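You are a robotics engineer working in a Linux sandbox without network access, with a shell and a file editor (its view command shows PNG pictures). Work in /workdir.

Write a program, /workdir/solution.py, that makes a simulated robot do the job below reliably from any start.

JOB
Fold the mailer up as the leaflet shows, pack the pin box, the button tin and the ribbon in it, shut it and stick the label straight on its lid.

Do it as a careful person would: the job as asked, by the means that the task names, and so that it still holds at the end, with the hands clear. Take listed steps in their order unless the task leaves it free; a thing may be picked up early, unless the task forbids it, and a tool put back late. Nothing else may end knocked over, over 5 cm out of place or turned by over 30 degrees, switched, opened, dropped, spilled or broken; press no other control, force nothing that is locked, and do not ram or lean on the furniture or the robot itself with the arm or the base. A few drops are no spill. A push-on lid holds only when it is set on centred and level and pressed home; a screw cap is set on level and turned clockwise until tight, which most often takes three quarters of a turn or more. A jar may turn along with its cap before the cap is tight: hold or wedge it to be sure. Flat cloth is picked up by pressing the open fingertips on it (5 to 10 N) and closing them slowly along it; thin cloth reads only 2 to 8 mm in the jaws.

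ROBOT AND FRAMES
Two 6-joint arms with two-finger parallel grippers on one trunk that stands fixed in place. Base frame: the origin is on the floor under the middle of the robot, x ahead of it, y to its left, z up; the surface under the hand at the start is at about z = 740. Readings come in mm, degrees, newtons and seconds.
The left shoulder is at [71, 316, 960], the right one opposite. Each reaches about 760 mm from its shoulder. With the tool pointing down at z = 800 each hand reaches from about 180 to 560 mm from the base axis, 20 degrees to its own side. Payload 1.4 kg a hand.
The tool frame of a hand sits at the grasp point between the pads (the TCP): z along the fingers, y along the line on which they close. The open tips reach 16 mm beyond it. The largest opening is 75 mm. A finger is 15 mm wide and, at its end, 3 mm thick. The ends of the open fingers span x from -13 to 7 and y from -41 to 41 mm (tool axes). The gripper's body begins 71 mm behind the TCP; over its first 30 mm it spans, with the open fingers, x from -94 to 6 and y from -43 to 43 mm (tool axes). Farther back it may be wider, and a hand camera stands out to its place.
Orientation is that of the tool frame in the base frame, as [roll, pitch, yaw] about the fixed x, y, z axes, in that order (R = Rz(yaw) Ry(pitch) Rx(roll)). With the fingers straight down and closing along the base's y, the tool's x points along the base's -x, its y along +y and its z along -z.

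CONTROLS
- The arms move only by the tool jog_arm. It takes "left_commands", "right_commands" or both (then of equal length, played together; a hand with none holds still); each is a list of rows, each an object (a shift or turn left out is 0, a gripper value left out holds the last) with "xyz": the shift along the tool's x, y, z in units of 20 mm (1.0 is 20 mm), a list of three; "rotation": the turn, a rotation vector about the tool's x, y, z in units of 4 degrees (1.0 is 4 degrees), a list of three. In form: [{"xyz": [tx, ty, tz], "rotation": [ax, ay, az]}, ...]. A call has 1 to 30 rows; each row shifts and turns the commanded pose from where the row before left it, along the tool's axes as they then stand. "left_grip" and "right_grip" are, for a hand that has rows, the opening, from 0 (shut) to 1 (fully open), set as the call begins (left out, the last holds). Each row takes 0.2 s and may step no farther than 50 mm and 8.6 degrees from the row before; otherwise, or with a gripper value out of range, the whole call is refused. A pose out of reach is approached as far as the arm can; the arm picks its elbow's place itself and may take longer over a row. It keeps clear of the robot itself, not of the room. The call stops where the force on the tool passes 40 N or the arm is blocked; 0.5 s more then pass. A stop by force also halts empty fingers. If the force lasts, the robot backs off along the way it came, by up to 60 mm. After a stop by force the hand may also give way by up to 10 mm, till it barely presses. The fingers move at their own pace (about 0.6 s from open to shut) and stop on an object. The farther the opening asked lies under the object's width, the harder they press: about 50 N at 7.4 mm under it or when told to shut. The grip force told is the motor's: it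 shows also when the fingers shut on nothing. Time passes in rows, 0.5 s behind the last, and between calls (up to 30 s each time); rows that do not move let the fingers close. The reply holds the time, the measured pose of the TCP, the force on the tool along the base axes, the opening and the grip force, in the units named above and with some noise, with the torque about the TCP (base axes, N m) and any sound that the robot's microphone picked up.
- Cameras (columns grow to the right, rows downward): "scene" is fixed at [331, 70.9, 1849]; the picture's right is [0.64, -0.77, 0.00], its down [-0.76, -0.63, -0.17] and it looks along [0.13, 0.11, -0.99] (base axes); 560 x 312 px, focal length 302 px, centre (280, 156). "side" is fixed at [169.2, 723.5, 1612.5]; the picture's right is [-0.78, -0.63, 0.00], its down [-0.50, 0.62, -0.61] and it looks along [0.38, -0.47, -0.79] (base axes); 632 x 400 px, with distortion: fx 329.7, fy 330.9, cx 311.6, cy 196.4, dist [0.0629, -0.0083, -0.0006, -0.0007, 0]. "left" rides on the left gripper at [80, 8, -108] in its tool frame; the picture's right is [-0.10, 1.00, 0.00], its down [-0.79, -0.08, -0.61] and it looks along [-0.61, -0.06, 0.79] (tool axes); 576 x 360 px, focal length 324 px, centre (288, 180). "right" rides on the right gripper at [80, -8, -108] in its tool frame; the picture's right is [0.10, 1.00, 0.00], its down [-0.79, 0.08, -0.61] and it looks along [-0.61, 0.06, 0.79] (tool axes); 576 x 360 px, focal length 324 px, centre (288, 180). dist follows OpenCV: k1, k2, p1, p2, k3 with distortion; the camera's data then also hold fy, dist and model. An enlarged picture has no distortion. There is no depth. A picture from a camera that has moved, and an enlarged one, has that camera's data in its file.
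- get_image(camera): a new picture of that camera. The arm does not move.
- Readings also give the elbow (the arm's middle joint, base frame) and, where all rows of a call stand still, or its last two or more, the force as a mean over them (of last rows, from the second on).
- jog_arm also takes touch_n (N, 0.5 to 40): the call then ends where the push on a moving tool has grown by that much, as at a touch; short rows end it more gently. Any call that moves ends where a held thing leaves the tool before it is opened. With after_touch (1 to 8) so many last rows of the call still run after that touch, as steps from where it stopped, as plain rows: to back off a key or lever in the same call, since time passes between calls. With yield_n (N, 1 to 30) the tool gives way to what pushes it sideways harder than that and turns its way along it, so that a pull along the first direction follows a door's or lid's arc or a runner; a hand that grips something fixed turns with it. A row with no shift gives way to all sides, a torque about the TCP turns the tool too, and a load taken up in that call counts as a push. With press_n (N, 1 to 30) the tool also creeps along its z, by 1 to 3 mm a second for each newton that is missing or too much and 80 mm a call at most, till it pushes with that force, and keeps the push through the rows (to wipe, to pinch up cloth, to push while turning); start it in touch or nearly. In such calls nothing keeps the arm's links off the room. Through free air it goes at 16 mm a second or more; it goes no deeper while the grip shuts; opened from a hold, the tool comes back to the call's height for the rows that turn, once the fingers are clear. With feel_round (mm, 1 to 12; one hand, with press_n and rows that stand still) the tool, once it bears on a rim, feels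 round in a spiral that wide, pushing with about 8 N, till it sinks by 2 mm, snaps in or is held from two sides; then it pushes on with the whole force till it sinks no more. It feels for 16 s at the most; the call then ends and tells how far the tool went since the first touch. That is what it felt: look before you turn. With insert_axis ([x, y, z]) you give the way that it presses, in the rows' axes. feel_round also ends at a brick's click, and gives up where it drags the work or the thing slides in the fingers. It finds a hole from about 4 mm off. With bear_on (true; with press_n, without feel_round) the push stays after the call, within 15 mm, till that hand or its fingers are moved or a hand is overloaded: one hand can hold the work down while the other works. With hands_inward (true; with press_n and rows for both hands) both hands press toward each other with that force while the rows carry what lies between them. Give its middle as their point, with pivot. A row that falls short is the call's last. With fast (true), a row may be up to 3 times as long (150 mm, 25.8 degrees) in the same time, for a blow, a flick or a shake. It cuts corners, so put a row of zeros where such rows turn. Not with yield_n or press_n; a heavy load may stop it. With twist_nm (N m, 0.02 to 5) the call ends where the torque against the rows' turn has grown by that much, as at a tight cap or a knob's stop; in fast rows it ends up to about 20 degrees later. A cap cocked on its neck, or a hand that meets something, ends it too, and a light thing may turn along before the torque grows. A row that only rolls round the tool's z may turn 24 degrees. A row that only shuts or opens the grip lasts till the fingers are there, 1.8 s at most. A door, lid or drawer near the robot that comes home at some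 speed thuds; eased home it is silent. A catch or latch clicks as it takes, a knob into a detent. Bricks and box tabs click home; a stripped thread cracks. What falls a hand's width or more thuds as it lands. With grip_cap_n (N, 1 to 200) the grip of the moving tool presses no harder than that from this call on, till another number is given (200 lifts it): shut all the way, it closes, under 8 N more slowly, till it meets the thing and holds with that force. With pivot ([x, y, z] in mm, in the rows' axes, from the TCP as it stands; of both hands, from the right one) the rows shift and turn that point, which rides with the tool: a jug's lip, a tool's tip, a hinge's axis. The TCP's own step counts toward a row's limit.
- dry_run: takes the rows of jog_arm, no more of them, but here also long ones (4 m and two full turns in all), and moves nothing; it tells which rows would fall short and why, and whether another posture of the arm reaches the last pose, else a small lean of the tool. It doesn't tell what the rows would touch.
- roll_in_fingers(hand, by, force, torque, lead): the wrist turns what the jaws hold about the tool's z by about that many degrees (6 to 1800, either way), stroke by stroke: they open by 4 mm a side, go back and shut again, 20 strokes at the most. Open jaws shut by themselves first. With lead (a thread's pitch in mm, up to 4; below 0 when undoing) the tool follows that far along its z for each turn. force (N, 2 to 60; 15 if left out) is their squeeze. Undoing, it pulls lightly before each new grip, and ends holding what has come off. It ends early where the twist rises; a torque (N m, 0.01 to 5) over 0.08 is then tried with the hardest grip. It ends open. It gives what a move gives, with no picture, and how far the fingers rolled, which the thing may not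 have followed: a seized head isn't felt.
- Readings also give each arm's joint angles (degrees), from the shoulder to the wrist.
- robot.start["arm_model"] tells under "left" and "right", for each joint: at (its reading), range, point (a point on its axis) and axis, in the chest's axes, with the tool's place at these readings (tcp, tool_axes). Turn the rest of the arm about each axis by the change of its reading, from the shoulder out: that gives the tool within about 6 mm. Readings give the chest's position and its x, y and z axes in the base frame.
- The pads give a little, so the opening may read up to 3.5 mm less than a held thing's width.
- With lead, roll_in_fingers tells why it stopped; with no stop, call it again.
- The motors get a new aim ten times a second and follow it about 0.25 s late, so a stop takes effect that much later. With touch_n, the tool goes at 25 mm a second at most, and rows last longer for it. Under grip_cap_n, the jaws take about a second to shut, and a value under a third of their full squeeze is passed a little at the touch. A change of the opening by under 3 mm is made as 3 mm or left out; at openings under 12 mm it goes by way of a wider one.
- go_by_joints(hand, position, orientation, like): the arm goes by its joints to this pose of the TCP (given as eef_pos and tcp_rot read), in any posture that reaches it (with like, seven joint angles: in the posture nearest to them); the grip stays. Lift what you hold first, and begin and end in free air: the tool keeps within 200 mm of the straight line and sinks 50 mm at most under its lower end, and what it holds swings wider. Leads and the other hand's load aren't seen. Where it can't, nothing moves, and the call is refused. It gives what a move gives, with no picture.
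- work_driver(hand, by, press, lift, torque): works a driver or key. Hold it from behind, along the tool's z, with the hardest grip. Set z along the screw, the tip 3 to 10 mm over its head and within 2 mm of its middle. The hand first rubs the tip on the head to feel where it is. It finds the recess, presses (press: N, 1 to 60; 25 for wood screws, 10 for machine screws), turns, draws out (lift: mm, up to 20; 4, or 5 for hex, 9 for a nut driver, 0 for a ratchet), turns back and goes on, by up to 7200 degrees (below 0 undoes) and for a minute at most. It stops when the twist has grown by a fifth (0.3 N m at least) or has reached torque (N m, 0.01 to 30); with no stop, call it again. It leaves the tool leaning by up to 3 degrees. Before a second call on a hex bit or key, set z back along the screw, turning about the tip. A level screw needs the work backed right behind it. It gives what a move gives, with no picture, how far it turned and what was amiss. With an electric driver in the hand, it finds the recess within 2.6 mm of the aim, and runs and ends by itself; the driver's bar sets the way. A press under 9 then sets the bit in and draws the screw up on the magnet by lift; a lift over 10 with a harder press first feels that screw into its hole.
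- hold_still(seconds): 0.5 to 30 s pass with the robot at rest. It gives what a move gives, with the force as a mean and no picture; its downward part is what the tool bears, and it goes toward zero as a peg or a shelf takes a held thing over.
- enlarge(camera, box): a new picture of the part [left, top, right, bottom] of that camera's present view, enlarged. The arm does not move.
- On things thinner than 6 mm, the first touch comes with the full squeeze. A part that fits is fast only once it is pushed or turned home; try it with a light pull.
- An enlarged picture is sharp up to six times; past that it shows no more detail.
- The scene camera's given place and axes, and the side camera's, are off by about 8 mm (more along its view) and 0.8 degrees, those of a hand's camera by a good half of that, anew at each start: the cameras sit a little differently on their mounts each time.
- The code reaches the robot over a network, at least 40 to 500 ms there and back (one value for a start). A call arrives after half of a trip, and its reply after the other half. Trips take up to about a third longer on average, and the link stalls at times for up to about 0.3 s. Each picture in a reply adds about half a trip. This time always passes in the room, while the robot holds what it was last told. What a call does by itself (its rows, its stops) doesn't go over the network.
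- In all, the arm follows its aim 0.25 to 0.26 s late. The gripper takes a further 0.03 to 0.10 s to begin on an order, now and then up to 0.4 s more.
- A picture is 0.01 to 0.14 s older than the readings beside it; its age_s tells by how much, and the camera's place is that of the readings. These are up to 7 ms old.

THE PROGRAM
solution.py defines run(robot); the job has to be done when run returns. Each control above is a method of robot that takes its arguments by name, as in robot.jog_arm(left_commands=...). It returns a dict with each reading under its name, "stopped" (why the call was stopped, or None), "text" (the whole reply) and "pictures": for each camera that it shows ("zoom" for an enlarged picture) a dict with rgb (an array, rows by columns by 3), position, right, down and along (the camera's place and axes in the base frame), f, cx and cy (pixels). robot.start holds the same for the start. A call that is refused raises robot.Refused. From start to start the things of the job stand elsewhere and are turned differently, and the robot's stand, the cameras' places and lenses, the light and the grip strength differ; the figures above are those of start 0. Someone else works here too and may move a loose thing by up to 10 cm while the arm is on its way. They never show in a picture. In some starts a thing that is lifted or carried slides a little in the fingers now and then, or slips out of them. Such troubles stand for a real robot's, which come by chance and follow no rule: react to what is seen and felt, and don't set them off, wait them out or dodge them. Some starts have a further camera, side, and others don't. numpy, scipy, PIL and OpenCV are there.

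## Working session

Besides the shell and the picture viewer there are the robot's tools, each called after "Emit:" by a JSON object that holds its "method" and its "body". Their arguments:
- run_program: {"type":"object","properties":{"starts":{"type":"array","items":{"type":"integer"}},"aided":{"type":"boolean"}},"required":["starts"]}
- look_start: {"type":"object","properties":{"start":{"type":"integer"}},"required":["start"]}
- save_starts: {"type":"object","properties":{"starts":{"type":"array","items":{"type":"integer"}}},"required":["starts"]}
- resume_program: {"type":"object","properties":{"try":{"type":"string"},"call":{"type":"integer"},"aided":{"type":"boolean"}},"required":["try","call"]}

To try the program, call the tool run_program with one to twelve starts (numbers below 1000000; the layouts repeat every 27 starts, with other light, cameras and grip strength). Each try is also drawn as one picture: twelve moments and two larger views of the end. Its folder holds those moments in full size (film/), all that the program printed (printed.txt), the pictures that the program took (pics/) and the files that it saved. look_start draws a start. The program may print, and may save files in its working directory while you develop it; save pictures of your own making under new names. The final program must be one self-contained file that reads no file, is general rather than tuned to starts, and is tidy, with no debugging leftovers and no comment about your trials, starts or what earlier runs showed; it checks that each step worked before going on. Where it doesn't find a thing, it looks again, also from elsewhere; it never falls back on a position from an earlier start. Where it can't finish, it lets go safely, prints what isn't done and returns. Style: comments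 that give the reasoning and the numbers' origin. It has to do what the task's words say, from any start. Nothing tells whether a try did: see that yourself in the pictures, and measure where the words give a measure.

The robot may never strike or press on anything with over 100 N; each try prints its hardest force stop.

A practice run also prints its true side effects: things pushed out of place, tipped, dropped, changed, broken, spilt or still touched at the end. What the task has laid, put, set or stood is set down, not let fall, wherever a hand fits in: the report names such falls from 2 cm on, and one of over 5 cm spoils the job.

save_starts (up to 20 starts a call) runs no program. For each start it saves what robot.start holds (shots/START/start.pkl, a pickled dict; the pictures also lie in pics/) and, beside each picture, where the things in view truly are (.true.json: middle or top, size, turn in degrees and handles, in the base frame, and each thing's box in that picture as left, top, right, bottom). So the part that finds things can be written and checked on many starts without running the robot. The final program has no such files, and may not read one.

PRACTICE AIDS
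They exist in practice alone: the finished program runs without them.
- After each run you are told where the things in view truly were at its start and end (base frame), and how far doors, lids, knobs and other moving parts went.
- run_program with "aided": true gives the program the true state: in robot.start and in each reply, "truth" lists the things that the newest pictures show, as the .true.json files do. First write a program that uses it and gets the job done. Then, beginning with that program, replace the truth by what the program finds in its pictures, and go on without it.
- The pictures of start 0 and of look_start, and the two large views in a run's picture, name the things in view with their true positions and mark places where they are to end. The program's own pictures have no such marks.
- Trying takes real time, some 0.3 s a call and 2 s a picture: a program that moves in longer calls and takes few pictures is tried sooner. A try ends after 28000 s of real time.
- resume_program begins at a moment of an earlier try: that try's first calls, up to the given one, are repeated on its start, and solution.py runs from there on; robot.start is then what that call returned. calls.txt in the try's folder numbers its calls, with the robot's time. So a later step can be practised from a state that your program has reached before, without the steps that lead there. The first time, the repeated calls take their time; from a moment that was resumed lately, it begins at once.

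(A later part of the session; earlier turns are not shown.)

```bash
cd /workdir && cat src/box.py src/fit.py src/label.py
```

```text
# ---------------------------------------------------------------------------------------------- the mailer

def rectangle(u0, u1, v0, v1):
    return [(u0, v0), (u1, v0), (u1, v1), (u0, v1)]


class Panel:
    """A stiff piece of the blank. It hangs on its parent by a crease that lies `at` mm along `out`."""

    def __init__(self, parent, out, at, shape):
        self.parent, self.out, self.at = parent, out, at
        self.hinge, self.axis = at * out + CARD / 2 * Z, np.cross(out, Z)
        self.shape = np.c_[shape, np.full(len(shape), CARD / 2)]
        self.length = np.ptp(self.shape @ self.axis)
        rim = [np.linspace(a, b, int(np.linalg.norm(b - a) / 5) + 1, endpoint=False) for a, b in zip(self.shape, np.roll(self.shape, -1, 0))]
        lo, hi = self.shape.min(0), self.shape.max(0)
        grid = [(u, v, CARD / 2) for u in np.arange(lo[0] + 6, hi[0], 8) for v in np.arange(lo[1] + 6, hi[1], 8)
                if cv2.pointPolygonTest(np.float32(shape), (u, v), True) > 3]
        self.points = np.vstack(rim + [np.reshape(grid, (-1, 3))])


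def cut_panels():
    panels = {'floor': Panel(None, -Y, -49, rectangle(-93.3, 93.3, -49, 49)),
              'front wall': Panel('floor', -Y, 49, mirrored(FRONT[1:] + [(90.5, -49)])),
              'back wall': Panel('floor', Y, 49, rectangle(-90.5, 90.5, 49, 110.3)),
              'lid': Panel('back wall', Y, 110, rectangle(-82.6, 82.6, 110, 205)),
              'tuck flap': Panel('lid', Y, 205, mirrored(FLAP))}
    for name, s in (('right', 1), ('left', -1)):
        for part, parent, at, shape in (('front ear', 'front wall', 90, np.array(EAR) * [1, -1]), ('back ear', 'back wall', 90, EAR),
                                        ('lid wing', 'lid', 82.2, WING), ('outer wall', 'floor', 93.3, rectangle(93.3, 154.2, -50, 50)),
                                        ('wall top', name + ' outer wall', 154.2, rectangle(154.2, 161.2, -46.2, 46.2)),
                                        ('inner wall', name + ' wall top', 161.2, [(161.2, -46), (220.2, -43.2), (220.2, 43.2), (161.2, 46)])):
            panels[f'{name} {part}'] = Panel(parent, s * X, at, np.array(shape) * [s, 1])
    return panels


PANELS = cut_panels()
HANDIEST = on_table(425, 0, -90)        # nearer, a leaning hand meets the trunk; farther, the wrists run out of reach


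def on_side(name, side):
    return name if side > 0 else ' '.join({'right': 'left', 'left': 'right'}.get(word, word) for word in name.split())


class Mailer:
    """Where the mailer stands (M) and how far each crease is folded, in degrees.

    The floor's angle is that by which the lid's weight has tipped it up about its back edge."""

    def __init__(self, M, angles=None):
        self.M, self.angles = M, dict(dict.fromkeys(PANELS, 0.0), **(angles or {}))
        self.frames = {}
        for name, panel in PANELS.items():
            self.frames[name] = self.frames.get(panel.parent, M) @ about(panel.hinge, panel.axis, self.angles[name])

    def folded(self, angles, side=1):
        return Mailer(self.M, {**self.angles, **{on_side(name, side): deg for name, deg in angles.items()}}) if angles else self

    def carried(self, D):
        return self if np.array_equal(D, np.eye(4)) else Mailer(self.M @ D, self.angles)

    def points(self, names):
        return np.vstack([np.empty((0, 3))] + [apply(self.frames[n], PANELS[n].points) for n in names])


# ---------------------------------------------------------------------------------------------- seeing the folded mailer

class Rim:
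    """Points along the blank's cut edges and creases, each with its panel and the direction across the edge."""
    CORNER = vec(230, 120)
    FINE = (4, 2, 1.2)      # mm within which edges count in the last rounds of a fit

    def __init__(self):
        self.names = list(PANELS)
        self.map = np.full((390, 460), 255, np.uint8)       # the panel that each square mm belongs to
        for i, panel in enumerate(PANELS.values()):
            cv2.fillPoly(self.map, [np.int32(panel.shape[:, :2] + self.CORNER + 0.5)], i)
        rows = []
        for shape in (OUTLINE, SLOT[::-1], [(-u, v) for u, v in SLOT]):
            for a, b in zip(np.array(shape), np.roll(shape, -1, 0)):
                n = round(np.linalg.norm(b - a) / 3)
                for p in a + np.outer((np.arange(n) + 0.5) / max(n, 1), b - a):
                    out = unit(b - a)[::-1] * [1, -1]
                    depth = [cv2.pointPolygonTest(np.float32(panel.shape[:, :2]), tuple(p - out), True) for panel in PANELS.values()]
                    rows.append([*p, CARD / 2, *out, 0, np.argmax(depth)])
        cuts = len(rows)
        for i, panel in enumerate(list(PANELS.values())[1:], 1):
            ends = panel.shape[np.abs(panel.shape @ panel.out - panel.at) < 1] @ panel.axis
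            rows += [[*(panel.hinge + t * panel.axis), *panel.out, i] for t in np.arange(ends.min() + 1.5, ends.max(), 3)]
        rows = np.array(rows)
        self.points, self.out, self.panel, self.cut = rows[:, :3], rows[:, 3:6], rows[:, 6].astype(int), np.arange(len(rows)) < cuts
        self.parent = np.array([self.names.index(panel.parent or 'floor') for panel in PANELS.values()])[self.panel]
        self.carries = np.eye(len(PANELS), dtype=bool)      # [panel, crease]: does that crease move the panel?
        for i, panel in enumerate(list(PANELS.values())[1:], 1):
            self.carries[i] |= self.carries[self.names.index(panel.parent)]

    def seen(self, mailer, eye):
        """Where a teal face ends as seen from eye: points, the direction away from the teal, and their panels."""
        frames = np.array(list(mailer.frames.values()))
        F = frames[self.panel]
        P = np.einsum('nij,nj->ni', F[:, :3, :3], self.points) + F[:, :3, 3]
        out, before = (np.einsum('nij,nj->ni', G[:, :3, :3], self.out) for G in (F, frames[self.parent]))
        facing, cut = ((eye - P) * F[:, :3, 2]).sum(1, keepdims=True), ((eye - P) * out).sum(1, keepdims=True)
        front = F[:, :3, 2] * np.where(facing > 0, 1, -1)
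        away = (np.abs(facing) * out - cut * front) / np.hypot(facing, cut)
        # Where the brown cut shows, teal card behind it ends there too. A crease is an edge if both its panels lie to one side.
        brown = self.cut & (cut[:, 0] > 0.5 * np.abs(facing[:, 0]))
        ridge = ~self.cut & ((before * away).sum(1) < 0)
        P, away, panel = (np.concatenate([a[self.cut], b[brown], c[ridge]]) for a, b, c in (
            (P + front * CARD / 2, P - front * CARD / 2, P - away * CARD / 2), (away, -away, -away), (self.panel,) * 3))
        free = np.ones(len(P), bool)
        for i, back in enumerate(map(inv, frames)):
            p, e = apply(back, P) - CARD / 2 * Z, apply(back, eye) - CARD / 2 * Z
            behind = np.flatnonzero((p[:, 2] * np.sign(e[2]) < -2) & (panel != i))
            hit = (p[behind] + (e - p[behind]) * p[behind, 2:] / (p[behind, 2:] - e[2]))[:, :2] + self.CORNER + 0.5
            free[behind] &= self.map[tuple(np.int32(np.clip(hit, 0, (459, 389))).T[::-1])] != i
        return P[free], away[free], panel[free]

    def match(self, mailer, camera, pic, scale):
        """For each edge point of the picture: the rim's point that is most like it, its miss in mm, and how far to trust it."""
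        R, eye = camera[:3, :3], camera[:3, 3]
        P, away, panel = self.seen(mailer, eye)
        c, m = (P - eye) @ R, away @ R
        rays, normals = pic.edges
        depth, weight = c[:, 2].mean(), 6 + 2 * scale
        tree = cKDTree(np.c_[depth * c[:, :2] / c[:, 2:], weight * m[:, :2] / np.linalg.norm(m[:, :2], axis=1, keepdims=True)])
        far, i = tree.query(np.c_[depth * rays[:, :2], weight * normals])
        miss = (m[i] * (c[i] - rays * c[i, 2:])).sum(1)
        return P[i], away[i], panel[i], miss, (far < 3 + 2.5 * scale) / (1 + (miss / scale) ** 2) ** 2

    def agreement(self, mailer, cameras, pics, scale):
        """How many edge points agree, less one for each 25 pixels of card left out or of wood covered."""
        total = 0
        for camera, pic in zip(cameras, pics):
            covered = np.zeros(pic.evidence.shape, np.uint8)
            for name, F in mailer.frames.items():
                c = apply(inv(camera) @ F, PANELS[name].shape)
                cv2.fillPoly(covered, [np.int32(pic.centre + pic.f * c[:, :2] / np.maximum(c[:, 2:], 20))], 1)
            wrong = (pic.evidence > 0).sum() - pic.evidence[covered > 0].sum()
            total += self.match(mailer, camera, pic, scale)[-1].sum() - wrong / 25
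        return total

    def fit(self, guess, doubts, pics, scales=(24, 14, 8) + FINE):
        """Move the mailer, its creases and the cameras till the rim lies on the edges seen.

        doubts are the expected errors of guess: x, y, yaw, then each panel's angle.
        Gives how many edge points agree, the mailer and the cameras' poses."""
        n = len(doubts)
        spread = np.concatenate([doubts] + [pic.doubts for pic in pics])
        x = np.zeros(len(spread))
        for scale in np.repeat(scales, 3):
            M = shifted(guess.M @ pose(0 * Z, turn(Z, x[2])), vec(x[0], x[1], 0))
            mailer = Mailer(M, {name: guess.angles[name] + change for name, change in zip(self.names, x[3:n])})
            hinges = [(M[:3, 3], Z)] + [(apply(F, PANELS[name].hinge), F[:3, :3] @ PANELS[name].axis) for name, F in mailer.frames.items()]
            at, axis = map(np.array, zip(*hinges))
            A, b, cameras = np.diag(spread ** -2), -x * spread ** -2, []
            for k, pic in enumerate(pics):
                own = slice(n + 6 * k, n + 6 * k + 6)
                cameras.append(pic.T @ nudge(x[own]))
                R, eye = cameras[k][:3, :3], cameras[k][:3, 3]
                P, away, panel, miss, trust = self.match(mailer, cameras[k], pic, scale)
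                J = np.zeros((len(P), len(x)))
                J[:, :2] = away[:, :2]
                J[:, 2:n] = np.radians(cross(P, away) @ axis.T - away @ cross(axis, at).T)
                J[:, 3:n] *= self.carries[panel]
                J[:, own] = -np.c_[away @ R, np.radians(cross(P - eye, away) @ R)]
                # Neighbouring points share their errors, so each counts for a fraction only.
                JW = J.T * trust / (2 + 1.2 * scale) ** 2
                A, b = A + JW @ J, b - JW @ miss
            x += np.linalg.solve(A, b)
        return self.agreement(mailer, cameras, pics, 2), mailer, cameras

    def search(self, guesses, pics, loose):
        """As fit, from the best of the guesses; the mailer may have been moved far, and the creases named in loose may
        have any angle. Gives the mailer and the share of the edges seen that it explains."""
        doubts = np.r_[15, 15, 6, [6 if name in loose else 1.5 for name in self.names]]
        edges = max(300, sum(len(pic.edges[0]) for pic in pics))
        better = functools.partial(max, key=lambda found: found[0])
        best = better([self.fit(guess, doubts, pics) for guess in guesses])
        # From afar, the edges of the contents draw the front and back walls onto the wrong one of their two faces.
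        near = [guesses[0]] + [Mailer(best[1].M @ pose(v * Y), best[1].angles) for v in (-6, 6)]
        best = better([best] + [self.fit(guess, doubts, pics, self.FINE) for guess in near])
        for guess in (guesses[0].folded({'floor': deg}) for deg in (0, guesses[0].angles['back wall'])):
            if best[0] > 0.35 * edges:
                break
            middle = guess.points(PANELS).mean(0)
            card = np.argwhere(largest(pics[0].evidence > 0))[::9, ::-1]
            shift = pics[0].on_level(card, middle[2]).mean(0) - middle if len(card) else 0 * Z
            for M in [guess.M] + [shifted(about(middle, Z, yaw) @ guess.M, shift) for yaw in (0, 20, -20, 40, -40)]:
                best = better(best, self.fit(Mailer(M, guess.angles), doubts, pics))
        for name in loose:
            _, mailer, cameras = best
            others = [mailer.folded({name: deg}) for deg in range(-20, 125, 10) if abs(deg - mailer.angles[name]) > 7]
            scores = [self.agreement(other, cameras, pics, 7) for other in others]
            if max(scores) > self.agreement(mailer, cameras, pics, 7) + 2:
                found = self.fit(others[np.argmax(scores)], doubts, pics, (8,) + self.FINE)
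                best = found if found[0] > best[0] + 6 else best
        # The dashes printed on a shut lid look like the edge of one that has sunk into the box, which it cannot.
        return best[1].folded({'lid': min(93, best[1].angles['lid'])}), best[0] / edges


RIM = Rim()


# ---------------------------------------------------------------------------------------------- the label

BITE = 13               # how far the jaws reach over the label's free end, of the 20 mm that overhang the feeder
DROOP = 4               # degrees by which it hangs below the line of the fingers
GRIPS = {(camera, slant): abs(slant) / 10 + (camera < 0) for slant in (0, 15, -15, 30, -30) for camera in (1, -1)}      # with their costs


def by_label(F, y, z, dip, grip, width=0):
    """The fingers point about along the label (its frame is F), and dip; the arm does not reach it with level ones."""
    camera, slant = grip
    return Key(apply(F, (0, y, z)), F[:3, :3] @ turn(X, -dip) @ axes(way(90 + slant), camera * way(slant)), width)


def on_label(arms, places, width, **ranges):
    """The fingertips press on the label at each of these places (v), lifting in between."""
    def make(toward, tilt, roll):
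        R = lean(toward, tilt, toward + roll)
        downs = [Key((0, v, LID_TOP + 6 * sin(tilt)), R, width) for v in places]
        keys = [key for down in downs for key in (down.moved(9 * Z), down, down.moved(0, push=-12 * Z), down, down.moved(9 * Z))]
        return [keys[0].back(45)] + keys + [keys[-1].back(45)]

    return variants(arms, make, ['lid'], **ranges)


def label_on_lid(bench):
    """The label's pose on the lid, or None if it is not seen there."""
    F = bench.mailer.M @ pose(LID_TOP * Z)
    for camera in ('scene', 'left', 'right'):
        T = bench.inspect('label', camera, F, 40)
        if T is not None:
            return inv(F) @ T


class LayLabel(Step):
    """One hand peels the label off the feeder and lays it on the lid, far end first. The other pins it down there,
    or its glue would keep it on the finger."""
    tries, laid = 3, False

    def done(self):
        return self.laid

    def look(self):
        super().look()
        self.laid = label_on_lid(self.bench) is not None

    def plan_taking(self, T, grip):
        def make(dip, grip, T=T):
            F = inv(self.bench.mailer.M) @ T
            opened = by_label(F, BITE - 40, 0, dip, grip, 30)
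            return [opened.back(45), opened] + [by_label(F, BITE - 40 + y, z, dip, grip) for y, z in ((0, 0), (5, 25), (14, 50), (0, 90))]

        strokes = variants(self.bench.body.arms, make, ['label', 'feeder'], side=1, dip=around(30, 5, 0, 6), grip={grip: GRIPS[grip]})
        for stroke in strokes:
            stroke.cost += max(0, stroke.arm.side * T[1, 3] / 40)
        return self.bench.plan(strokes)

    @staticmethod
    def plan_laying(arm, grip, bench):
        def make(dip, grip, slip=np.eye(4)):
            F, free = pose(LID_TOP * Z), 80 - BITE
            touch = vec(38 - free * cos(dip + DROOP), free * sin(dip + DROOP))
            keys = [by_label(F, *place, dip, grip) for place in (touch + (0, 40), touch + (0, 8), touch, (BITE - 38, 19), (BITE - 41, 6))]
            keys = [key.moved(key.R @ slip[:3, 3], R=key.R @ slip[:3, :3]) for key in keys]
            return keys + [keys[-1].moved(vec(0, v, z), width=10) for v, z in ((0, 3), (-45, 8), (-50, 45))]

        def helpers(other):
            return on_label([other], (25, 2), 0, toward=around(35, 15, 2, 1), tilt=around(38, 8, 1, 1), roll=around(-40, 20, 1, 1))

        return bench.plan_pair(variants([arm], make, ['lid', 'front wall', 'tuck flap'], side=1, dip=around(35, 5, 1, 4), grip={grip: 0}), helpers)

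    def attempt(self):
        bench = self.bench
        T, best = find_label(bench, bench.where('label')), NO_PLAN
        # The grip has to serve for laying too, with the mailer where it is or else turned to suit.
        places = {bench: 0} | {bench.supposing(HANDIEST @ about(0 * Z, Z, deg), things={}): EFFORT + deg / 10 for deg in (0, 20)}
        for grip in GRIPS:
            score, *takes = self.plan_taking(T, grip)
            if score < best[0]:
                best = best_of([best] + [(score + cost + self.plan_laying(takes[0].arm, grip, place)[0], *takes) for place, cost in places.items()])
        take, = strokes_of(best)
        lay, helper = make_room(bench, functools.partial(self.plan_laying, take.arm, take.how['grip']))
        take.revise()
        self.lay(lay, helper, self.peel(take, T))

    def peel(self, take, T):
        """Gives the label's pose in the tool's frame."""
        bench, arm = self.bench, take.arm
        bench.rest(bench.body.other(arm))
        bench.approach(take)
        bench.body.settle(arm)
        take.revise(T=bench.last_look('label', arm, T))
        _, around_it, shut, *peeling = take.keys
        bench.poise(take, around_it)
        bench.go(take, *[shut] * 4)
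        bench.go(take, *peeling, mm=4)
        return pose(0 * Z, by_label(np.eye(4), 0, 0, -DROOP, take.how['grip']).R.T) @ pose((40 - BITE) * Y)

    def lay(self, lay, helper, held):
        bench, arm = self.bench, lay.arm
        for _ in range(3):
            try:
                bench.begin(lay, load=40)
                break
            except Moved:
                lay, helper = strokes_of(self.plan_laying(arm, lay.how['grip'], bench))
        bench.body.settle(arm)
        # Against the teal lid the label shows well, and with that how it really sits in the jaws.
        seen = (bench.inspect('label', camera, arm.now @ held, 14, 25) for camera in ('scene', helper.arm.name))
        T = next((T for T in seen if T is not None), None)
        if T is None:
            raise Trouble('the label is not in the jaws')
        lay.revise(slip=held @ inv(T) @ arm.now)
        bench.poise(lay, lay.keys[1])
        bench.go(lay, *lay.keys[2:5], mm=3)
        lpeek(bench, lay, 'down') #dev
        bench.approach(helper)
        bench.poise(helper, helper.keys[1])
        bench.go(helper, *helper.keys[2:9], mm=4)
        bench.go(lay, *[lay.keys[5]] * 3, lay.keys[6], mm=3)
        bench.go(lay, lay.keys[7])
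        bench.go(helper, *helper.keys[9:], mm=8)


class PressLabel(Step):
    """Two fingertips press the label down from end to end."""
    tries, pressed, straight = 2, False, False

    def done(self):
        return self.pressed and self.straight

    def look(self):
        super().look()
        T = label_on_lid(self.bench)
        self.straight = T is not None and abs(wrap(heading(T[:, 0]), 180)) < 8 and np.hypot(*T[:2, 3]) < 15

    def plan(self, bench):
        return bench.plan(on_label(bench.body.arms, (34, 22, 10, -2, -14, -25, -33), 30, toward={-90: 0}, tilt=around(10, 8, 1, 2), roll={0: 0}))

    def do(self, stroke):
        self.bench.begin(stroke)
        self.bench.poise(stroke, stroke.keys[1])
        self.bench.go(stroke, *stroke.keys[2:], mm=8)
        self.pressed = True
```

```bash
cd /workdir && cat src/main.py src/fold.py
```

```text
# ---------------------------------------------------------------------------------------------- the job

def leaflet(bench):
    """The steps, in the leaflet's order."""
    left, right = bench.body.arms
    # The back wall comes first, or the lid's weight tips the blank over; and once more, as it has to stand by itself.
    walls = [FoldWall(bench, 'back wall', 76, 66), FoldWall(bench, 'front wall', 64, 54), FoldWall(bench, 'back wall', 84, 79)]
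    edges = {arm: LiftEdge(bench, SIDE_PANELS[2], -28, arm.side) for arm in (right, left)}      # best before the front wall is in the way
    ears = {arm: [FoldEar(bench, arm, 'right front ear'), FoldEar(bench, arm, 'right back ear')] for arm in edges}
    raising, rolling = {arm: RaiseSide(bench, arm) for arm in (left, right)}, {arm: RollSide(bench, arm) for arm in edges}
    packing = [Pack(bench, name) for name in SLOTS]
    closing = [FoldWing(bench, right), FoldWing(bench, left), FoldFlap(bench, 'fold the tuck flap'), Shut(bench, 'shut the lid'),
               LayLabel(bench, 'lay the label on the lid'), PressLabel(bench, 'stick the label down straight')]
    closing[0].needs = packing      # the last item may have pushed the first
    for arm in edges:
        chain = [*walls, *ears[arm], raising[arm], rolling[arm], *packing, *closing]
        for first, second in [*zip(chain, chain[1:]), (walls[0], edges[arm]), (edges[arm], raising[arm])]:
            second.after += (first,)
    return [walls[0], *edges.values(), *walls[1:], *ears[right], *ears[left], *raising.values(), *rolling.values(), *packing, *closing]


def advance(bench, steps):
    """Achieves the first step; or, if that has no room yet, one at the mailer's other end, which makes the mailer shorter."""
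    ready = [step for step in steps if not set(step.after) & set(steps)]
    for bench.tolerance, choice in ((9, ready[:1]), (11, ready), (np.inf, 3 * ready)):
        for step in choice:
            with contextlib.suppress(NoRoom):
                step.achieve()
                return steps.remove(step)
    raise Trouble(f'there is no room to {steps[0].what}')


def run(robot):
    robot = Counting(robot); to_log() #dev
    robot.start = pickle.load(open('/workdir/runs/' + RESUME, 'rb'))['start'] if RESUME else robot.start #dev
    bench = Bench(Body(robot))
    bench, first = begin_dev(bench, robot) #dev
    steps = leaflet(bench)
    steps = steps[max(0, first):STOP] #dev
    try:
        get_ready(bench)
        while steps:
            checkpoint(bench, steps) #dev
            advance(bench, steps)
        checkpoint(bench, steps) #dev
        print('Done: the mailer is folded, packed, shut and labelled.')
    except (Trouble, robot.Refused) as trouble:
        print(f'Stopped: {trouble}.\nNot done:', ', '.join(dict.fromkeys(step.what for step in steps)))
        with contextlib.suppress(Trouble, robot.Refused):
            bench.back_off()
            bench.rest(*bench.body.arms)


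# ---------------------------------------------------------------------------------------------- folding

SIDE_PANELS = ['right outer wall', 'right wall top', 'right inner wall']
FARTHEST = 160          # a wall stays upright only if bent to its crease's end at 150 degrees; the hand leads by 10
SETTING = 6             # seconds till a fold has set as far as it will
SPRING = 0.025          # N mm with which a crease pushes back, per mm of its length and degree past where it rests


def finger_toward(R, direction):
    return int(np.sign(R[:, 1] @ direction))


class Crease:
    """A panel's crease in a stroke's frame, at the place `along` it (u or v of the flat blank).

    A finger that comes from the side reaches `depth` mm past the panel's side edge."""

    def __init__(self, mailer, name, side, along, depth=0):
        panel, flip = PANELS[on_side(name, side)], vec(side, 1, 1)
        F = inv(mailer.M) @ mailer.frames[panel.parent]
        self.name, self.rest, self.spring, self.depth = name, mailer.angles[on_side(name, side)], SPRING * panel.length, depth
        self.point = flip * apply(F, panel.hinge + flip * np.abs(panel.axis) * along)
        self.flat, self.up = flip * (F[:3, :3] @ panel.out), flip * F[:3, 2]

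    def outward(self, deg):
        return cos(deg) * self.flat + sin(deg) * self.up

    def standoff(self, deg, R):
        """From the middle of the card to between the tips of shut fingers that touch it."""
        x, y, z = self.outward(deg + 90) @ R
        return CARD / 2 + max(max(6 * x, np.interp(back, FINGER_BACK, FINGER_HEEL) * x) + np.interp(back, FINGER_BACK, FINGER_THICK) * abs(y) - back * z
                              for back in (0, self.depth))

    def key(self, deg, radius, R, lean_on=0.0):
        """Shut fingers hold the panel at this angle. A crease gives way by half of what it is bent beyond 10 degrees."""
        force = self.spring * max(0, deg - max(self.rest, (deg - 10) / 2)) / radius
        point = self.point + radius * self.outward(deg) - self.standoff(deg, R) * self.outward(deg + 90)
        return Key(point, R, 0, 0, force * (self.outward(deg + 90) - lean_on * self.outward(deg)), {self.name: max(deg, self.rest)})

    def polar(self, point, R):
        """Angle of the panel and radius that fingertips at point stand for."""
        a, b = (point - self.point) @ self.flat, (point - self.point) @ self.up
        deg, radius = wrap(heading((a, b)) - 90) + 90, np.hypot(a, b)
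        return deg + np.degrees(self.standoff(deg + 8, R) / radius), radius

    def urge(self, bench, stroke, key, deg):
        """From this key, push harder in small steps till the fingertips have the panel at deg, and let it set."""
        for _ in range(7):
            bench.follow_holder()
            short = deg - self.polar(bench.fingertip(stroke), key.R)[0]
            if not 2 < short < 50:
                break
            key = key.moved(0, push=key.push + np.clip(short / 12, 0.25, 0.8) * self.outward(deg + 80))
            bench.go(stroke, key, key)
        bench.body.wait(SETTING)
        peek(bench, f'{_} est {deg - short:.0f}', stroke) #dev


def stays(deg):
    """What stays of a fold that was held for some seconds."""
    return 0.63 * (deg - 10)


class LiftEdge(Step):
    """Lift the edge of a small flat panel off the table, where nothing can get under it.

    One fingertip presses on the card behind the crease and the other stands on the table at the edge. The jaws close,
    but not so far that the first could slide over the crease, and the hand tips about it. A third of that stays."""

    def __init__(self, bench, name, v, side):
        super().__init__(bench, 'lift the ' + on_side(name, side))
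        self.name, self.v, self.side, self.loose = name, v, side, [on_side(name, side)]
        self.edge = PANELS[name].shape[:, 0].max()
        self.length = self.edge - PANELS[name].at
        self.span = min(self.length + 10, 64)

    def done(self):
        return lifted(self.bench, self.name, self.side)

    def plan(self, bench):
        def make(deg, tilt):
            R = turn(Y, 3) @ lean(-90, tilt, -90)
            pivot, inner = vec(self.edge - self.span, self.v, CARD + 6 * sin(abs(tilt))), finger_toward(R, -X)
            down = Key(pivot - 7 * X, R, self.span + 11, inner)
            tipped = [Key(pivot - 2 * X, turn(Y, -a) @ R, self.span, inner, -20 * Z, {self.name: a}) for a in np.linspace(0, deg, 4)]
            return [down.moved(45 * Z), down.moved(5 * Z), down.moved(0, push=-3 * Z)] + tipped + [tipped[-1].back(25).moved(25 * Z, width=75)]

        ranges = dict(deg=around(60 if self.length < 50 else 50, 7, 3, 0, 2), tilt=around(0, 8, 1, 3, 1.5))
        return bench.plan(variants(bench.body.arms, make, [self.name], self.side, **ranges))

    def do(self, stroke):
        bench, (_, near, down, *tipped, away) = self.bench, stroke.keys
        bench.begin(stroke)
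        bench.poise(stroke, near)
        bench.go(stroke, down, mm=2)
        bench.go(stroke, *[tipped[0].moved(0, push=down.push)] * 2, grip_cap_n=13)
        bench.go(stroke, tipped[0])
        bench.go(stroke, tipped[0], *tipped, deg=12, mm=40, squeeze=self.span - self.length + 5, fast=True)
        peek(bench, 'tipped', stroke, down.finger) #dev
        bench.go(stroke, tipped[-1].moved(0, width=75, push=0 * Z), away, grip_cap_n=200)
        bench.expect({self.name: 20}, stroke.side)


def lifted(bench, name, side):
    """Is the panel's free edge high enough for a fingertip to get under it?"""
    name = on_side(name, side)
    edge = PANELS[name].shape[side * PANELS[name].shape[:, 0] > np.abs(PANELS[name].shape[:, 0]).max() - 1].mean(0)
    return apply(bench.mailer.frames[name], edge)[2] > TABLE + 10


def by_ear(name, deg, ear_deg, slant, camera):
    """The jaws hold a wall's ear, coming from slant degrees above the ear's own direction."""
    f, ear = PANELS[name].out[1], 'right ' + name.replace('wall', 'ear')
    angles = {'floor': 0, name: deg, ear: ear_deg}
    F = about(PANELS[name].hinge, PANELS[name].axis, deg) @ about(PANELS[ear].hinge, PANELS[ear].axis, ear_deg)
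    return Key(apply(F, (110, f * 85, CARD / 2)), F[:3, :3] @ axes(-way(f * slant), camera * f * way(f * slant - 90)), CARD,
               push=-np.interp(deg, [100, 130, 155], [4, 7, 11]) * Z, angles=angles)


def wall_stroke(bench, name, arm, slant, camera, spare):
    """How far one grip can take a wall. The ear's crease is a free joint on the way: bend it as the arm needs."""
    touch = [name, 'right ' + name.replace('wall', 'ear')]
    rest, ear_rest = (bench.angle(part, arm.side) for part in touch)
    rest -= bench.angle('floor')            # a tipped floor comes down as the back wall is lifted

    def opened(held, lying):
        """Turned as they will hold the ear, but centred on it as it lies, and the lower finger above the table."""
        key, card = (by_ear(name, *degs, slant, camera) for degs in (held, lying))
        key = card.moved(15 * (key.R - card.R)[:, 2], R=key.R, width=48, push=0 * Z)
        key.point[2] = max(key.point[2], np.clip(0.35 * card.point[2], 1.5, 8) + np.abs(key.R[2, :2]) @ (6, 27))
        return [key.moved(42 * turn(PANELS[name].axis, lying[0]) @ vec(cos(lying[1]), 0, sin(lying[1]))), key]

    def fits(*keys, touch=touch):
        return bench.examine(Stroke(arm, arm.side, lambda: keys, {}, 0, touch), spare) >= spare

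    grips = [((late / 7) ** 1.5 + abs(bent) / 15, rest + late, ear_rest + bent) for late in (0, 6, 12, 18) for bent in (0, 12, -12, 24, -24)]
    for cost, deg, ear_deg in sorted(grips):
        # Only where the wall still lies flat may the lower finger wedge the ear up on its way in.
        if fits(by_ear(name, deg, ear_deg, slant, camera)) and fits(*opened((deg, ear_deg), (rest, ear_rest)), touch=touch if rest < 15 else ()):
            break
    else:
        return None

    def trace(path, end, wish):
        for deg in np.linspace(path[0][0], end, int(abs(end - path[0][0]) / 9) + 2)[1:]:
            # Past upright the ear's lower edge meets the flat side wall unless the ear is bent back.
            most = np.interp(deg, [85, 100, 126, 155], [65, 14, -2, -48])
            steps = sorted(path[-1][1] + vec(0, 7, -7, 14, -14, 20, -20), key=lambda ear_deg: abs(ear_deg - min(most - 4, wish(deg))))
            ear_deg = next((e for e in steps if -70 < e < most and fits(by_ear(name, deg, e, slant, camera))), None)
            if ear_deg is None:
                break
            path.append((deg, ear_deg))
        return path

    path = trace([(deg, ear_deg)], FARTHEST, lambda deg: np.interp(deg, [90, 155], [ear_rest, -52]))
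    top, ear_top = path[-1]
    if stays(top) < min(bench.angle(name) + 6, 88):
        return None
    # The blank is so light that it swings about the jaws wherever they hold the ear at another angle than it has set to.
    sprung = ear_rest + 0.63 * (ear_top - ear_rest - np.clip(ear_top - ear_rest, -20, 20))
    home = trace([path[-1]], stays(top), lambda deg: np.interp(deg, [stays(top), top], [sprung, ear_top]))
    if home[-1][0] > stays(top) + 10:
        return None
    out, swing = PANELS[name].out[1], home[-1][1] - sprung
    cost += np.interp(top, [40, 110, FARTHEST], [22, 12.5, 0]) + max(0, abs(swing) - 8) / 4
    cost += bumping(bench, vec(95 * arm.side, 49 * out, 0), arm.side * out * vec(6, 12, 18, -swing / 2, -swing))
    keys = opened(path[0], (rest, ear_rest)) + [by_ear(name, *step, slant, camera) for step in path + home] + opened(home[-1], home[-1])[::-1]
    stroke = Stroke(arm, arm.side, lambda: keys, {}, cost, touch) #dev
    stroke.info = slant, camera, np.array(path + home)[[0, len(path), -1]].T.round(), round(swing); return stroke #dev
    return Stroke(arm, arm.side, lambda: keys, {}, cost, touch)


def bumping(bench, pivot, swings):
    """The cost of the blank's nearing the things beside it, as it swings by these angles about a point of its own."""
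    room, card, pivot = bench.clearance(), bench.mailer.points(PANELS), apply(bench.mailer.M, pivot)
    return sum(np.interp(room(apply(about(pivot, Z, deg), card)), [6, 16], [3, 0]) for deg in swings)


class FoldWall(Step):
    """The jaws take a wall by an ear and turn it about its crease, which needs no second hand, but several grips."""
    tries, folds = 14, 0

    def __init__(self, bench, name, wish, enough):
        super().__init__(bench, 'fold up the ' + name)
        self.name, self.ear, self.wish, self.enough = name, 'right ' + name.replace('wall', 'ear'), wish, enough
        self.lifts = {side: LiftEdge(bench, self.ear, 75 * PANELS[name].out[1], side) for side in (1, -1)}
        self.loose = [name, self.ear, on_side(self.ear, -1), 'back wall', 'lid']

    def done(self):
        return self.bench.angle(self.name) - self.bench.angle('floor') >= max(self.enough, self.wish - 2 * max(0, self.folds - 1))

    def plan(self, bench):
        """Where the better ear still lies flat, the stroke that lifts it."""
        plans = []
        for arm in bench.body.arms:
            ready = bench if lifted(bench, self.ear, arm.side) else bench.supposing(angles={on_side(self.ear, arm.side): 20})
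            for spare in (3, -2):       # a place to move the blank to has to leave room for the errors of that move
                plan = ready.plan(filter(None, [wall_stroke(ready, self.name, arm, slant, camera, spare) for slant in range(0, 66, 8) for camera in (1, -1)]))
                if plan is not NO_PLAN or ready is not self.bench:
                    break
            if ready is not bench:
                score, *lift = self.lifts[arm.side].plan(bench)
                plan = (3 + score + min(plan[0], 40), *lift) if lift else NO_PLAN
            plans.append(plan)
        return best_of(plans)

    def do(self, stroke):
        bench, keys = self.bench, stroke.keys
        if not lifted(bench, self.ear, stroke.side):
            return self.lifts[stroke.side].do(stroke)
        top = int(np.argmax([key.angles[self.name] for key in keys]))
        bench.begin(stroke)
        bench.poise(stroke, keys[1], mm=6)
        bench.pinch(stroke, keys[2].moved(0, push=-Z))
        bench.go(stroke, *keys[2:top + 1], squeeze=CARD)
        bench.body.wait(SETTING)
        peek(bench, 'held', stroke) #dev
        bench.go(stroke, *keys[top:-2], squeeze=CARD)
        bench.go(stroke, keys[-2], *keys[-2:])
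        bench.expect({**keys[-1].angles, self.name: min(90, stays(keys[top].angles[self.name]))}, stroke.side)
        self.folds += 1


class FoldEar(Step):
    """Shut fingers sweep an ear in. The other hand holds the ear's wall, which the least outward force would unfold."""
    MOST = 146

    def __init__(self, bench, arm, name):
        super().__init__(bench, 'fold in the ' + on_side(name, arm.side))
        self.arm, self.name, self.wall = arm, name, PANELS[name].parent
        self.loose, self.outcome = [on_side(name, arm.side), self.wall], {on_side(name, arm.side): stays(self.MOST)}
        self.along = 59 * PANELS[self.wall].out[1]      # low down, where a push has little hold on the wall

    def done(self):
        return self.bench.angle(self.name, self.arm.side) > 80 - 3 * self.made

    def plan(self, bench):
        front, held = self.wall == 'front wall', bench.supposing(angles={self.wall: 90})
        crease = Crease(held.mailer, self.name, self.arm.side, self.along)

        def make(toward, tilt):
            R = lean(toward, tilt, toward - 90)
            behind = crease.key(crease.rest, 36, R).moved(-14 * crease.outward(crease.rest + 90))
            sweep = [crease.key(deg, 37, R, lean_on=-np.interp(deg, [90, 125], [0, 0.4 * front])) for deg in np.linspace(crease.rest, self.MOST - 8, 7)]
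            sweep = [key.moved(0, push=0.75 * key.push - 0.2 * np.linalg.norm(key.push) * Z) for key in sweep]
            home = [crease.key(deg, radius, R).moved(0, push=0 * Z, angles={self.name: max(deg, 85)}) for deg, radius in ((120, 37), (90, 38), (60, 43))]
            return [behind.moved(40 * X + 20 * Z), behind] + sweep + home + [home[-1].back(50)]

        strokes = variants([self.arm], make, [self.name], toward=around(-17 if front else -41, 4, 3, 2, 0.3), tilt=around(50, 3, 4, 0, 0.5))
        return held.plan_pair(strokes, lambda arm: by_front_wall(bench, arm) if front else by_lid(bench, arm, bench.angle('lid'), 5))

    def do(self, stroke, holder):
        bench, keys = self.bench, stroke.keys
        with bench.gripped(holder):
            bench.approach(stroke)
            bench.poise(stroke, keys[1])
            bench.go(stroke, *keys[2:9], mm=10)
            Crease(bench.mailer, self.name, stroke.side, self.along).urge(bench, stroke, keys[8], self.MOST)
            bench.go(stroke, *keys[9:], mm=10)
            bench.expect(self.outcome)


class RaiseSide(Step):
    """Shut fingers get under the inner wall's edge, work on to the outer wall and push that upright.

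    They stay low and advance between two lifts, unloaded: a fingertip that sticks to the inner wall only curls that up."""

    def __init__(self, bench, arm):
        super().__init__(bench, f'raise the {arm.name} side')
        self.arm, self.loose = arm, [on_side(name, arm.side) for name in SIDE_PANELS[::2]]
        self.needs, self.outcome = [LiftEdge(bench, SIDE_PANELS[2], -28, arm.side)], {self.loose[0]: 50}

    def done(self):
        return self.bench.angle(SIDE_PANELS[0], self.arm.side) > 38

    def plan(self, bench):
        def make(toward, tilt, v):
            R, crease = lean(toward, tilt, toward - 90), Crease(bench.mailer, SIDE_PANELS[0], self.arm.side, v)
            low = 2 + 6 * sin(tilt)         # a fingertip that is pushed along the table jams
            keys = [Key((u, v, z), R, 0) for u, z in ((240, 55), (230, low), (198, low), (190, 18), (168, low), (159, 16), (140, 8))]
            keys += [crease.key(deg, 42, R) for deg in (45, 65, 80, 90)]
            return keys + [Key((u, v, z), R, 0, angles={SIDE_PANELS[0]: 50}) for u, z in ((150, 45), (190, 90))]

        strokes = variants([self.arm], make, SIDE_PANELS, toward=around(0, 15, 2, 2), tilt=around(55, 6, 3, 0, 1.5), v=around(0, 12, 2, 0))
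        return bench.supposing(angles={'front wall': 90}).plan_pair(strokes, functools.partial(by_front_wall, bench, force=13))

    def do(self, stroke, holder):
        bench, keys = self.bench, stroke.keys
        with bench.gripped(holder):
            bench.approach(stroke)
            bench.poise(stroke, keys[1])
            bench.go(stroke, *keys[2:-2], mm=6)
            bench.body.wait(4)
            peek(bench, f'{keys[-3].point}', stroke) #dev
            bench.go(stroke, *keys[-2:])
            bench.expect(self.outcome)


def straddle(outer, top, inner, height, radius, force, pitch, v):
    """One fingertip on the outer wall at this height, the other on the inner wall at this radius."""
    angles = dict(zip(SIDE_PANELS, (outer, top, inner)))
    frames = Mailer(np.eye(4), angles).frames
    a, b = (apply(frames[name], vec(PANELS[name].at + r, 0, 0)) for name, r in ((SIDE_PANELS[0], height), (SIDE_PANELS[2], radius)))
    R = turn(Y, heading((a[0] - b[0], b[2] - a[2]))) @ lean(-90, pitch, -90)
    return Key((a + b) / 2 + v * Y, R, np.linalg.norm(a - b), angles=angles, push=-force * Z)


LATCHED = dict.fromkeys(SIDE_PANELS + ['right front ear', 'right back ear', 'front wall', 'back wall'], 90)


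class RollSide(Step):
    """One fingertip backs the outer wall while the other takes the inner wall over and down.

    That leaves the tab above its slot, as the narrow wall top bends less than the inner wall. So the palm presses on
    the wall top, and the hand twists till the inner fingertip has the tab home; shut jaws would hold it back."""
    SPRUNG = dict(zip(SIDE_PANELS, (52, 36, 66)))       # what stays if the tab does not catch

    def __init__(self, bench, arm):
        super().__init__(bench, f'roll the {arm.name} inner wall over')
        self.arm, self.needs, self.clicked = arm, [RaiseSide(bench, arm)], False

    def done(self):
        outer, top, inner = (self.bench.angle(name, self.arm.side) for name in SIDE_PANELS)
        return outer > 80 and top + inner > 160

    def look(self):
        """Without a click, the side may have stayed anywhere on its way."""
        states = [LATCHED, self.SPRUNG] + [dict(zip(SIDE_PANELS, degs)) for degs in ((52, 4, 76), (85, 20, 95), (50, 0, 22)) if not self.clicked]
        self.bench.survey([on_side(name, self.arm.side) for name in SIDE_PANELS if not self.clicked],
                          [{on_side(name, self.arm.side): deg for name, deg in angles.items()} for angles in states])

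    @staticmethod
    def pressing(twist, force, lift=0, width=15):
        T = about(vec(89.5, 0, 65), Y, -twist) @ pose(vec(89.5, 25, 12 + lift), lean(-90, 44, -90))
        return Key(T[:3, 3], T[:3, :3], width, push=-force * Z, angles=LATCHED).moved(0, behind=PALM)

    def plan(self, bench):
        def make(pitch, v):
            keys = [straddle(*step, pitch, v) for step in (
                (80, 10, 40, 48, 40, 0), (83, 30, 60, 48, 40, 2), (85, 45, 75, 46, 40, 2), (86, 55, 90, 33, 40, 3), (88, 65, 100, 22, 42, 3))]
            pressed = [self.pressing(0, 16), self.pressing(16, 16), self.pressing(0, 0, 10, 40), self.pressing(0, 0, 70, 40)]
            return [keys[0].moved(by * X, angles={}) for by in (110, 60)] + keys + pressed

        strokes = variants([self.arm], make, list(LATCHED)[:5], pitch=around(44, 6, 4, 0), v=around(23, 8, 4, 0))
        return bench.supposing(angles={'front wall': 90}).plan_pair(strokes, functools.partial(by_front_wall, bench, force=12))

    def get_in(self, stroke):
        """With the fingertips short of v = 16 the hand would bear on the front wall. But on their way they drag the mailer along."""
        for ahead in (0, 4, 8, 12, 16, 20):
            self.bench.go(stroke, *[self.pressing(0, 0, lift).moved(ahead * Y) for lift in (14, 6, 6)])
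            self.bench.follow_holder()
            peek(self.bench, f'in {ahead}', stroke) #dev
            if self.bench.fingertip(stroke)[1] > 20:
                return
        raise Trouble('the hand could not get astride the side wall')

    def latch(self, stroke):
        """True once the tab is heard to click."""
        bench, pressing = self.bench, self.pressing
        for force in (15, 18, 20):
            self.get_in(stroke)
            bench.go(stroke, pressing(-3, 4), *[pressing(-3, 10)] * 3, *[pressing(0, force)] * 5, mm=3)
            bench.follow_holder(); peek(bench, 'pressed', stroke) #dev
            for twist in (6, 12, 16, 16, 8, 18):
                if 'click' not in bench.body.heard:
                    bench.go(stroke, *[pressing(twist, force)] * 4, deg=2)
            peek(bench, f'{force}', stroke) #dev
            if 'click' in bench.body.heard:     # the tab catches with the wall top still 10 degrees aslant, and friction keeps it so
                bench.go(stroke, *[pressing(twist, 21) for twist in (2, 9, 2, 9) for _ in range(3)], deg=2)
                peek(bench, 'level', stroke) #dev
            bench.go(stroke, pressing(4, 0), pressing(0, 0, 4))
            if 'click' in bench.body.heard:
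                return True
        return False

    def do(self, stroke, holder):
        bench, (*rolling, _, _, opened, away) = self.bench, stroke.keys
        with bench.gripped(holder):
            bench.approach(stroke)
            bench.body.heard = ''
            for key in rolling[2:]:
                bench.go(stroke, key, mm=8)
            self.clicked = self.latch(stroke)
            bench.go(stroke, opened, opened, away)
            bench.expect(LATCHED if self.clicked else self.SPRUNG, stroke.side)
            if self.clicked:        # the front wall now stays upright
                holder.revise(rest=90)
```

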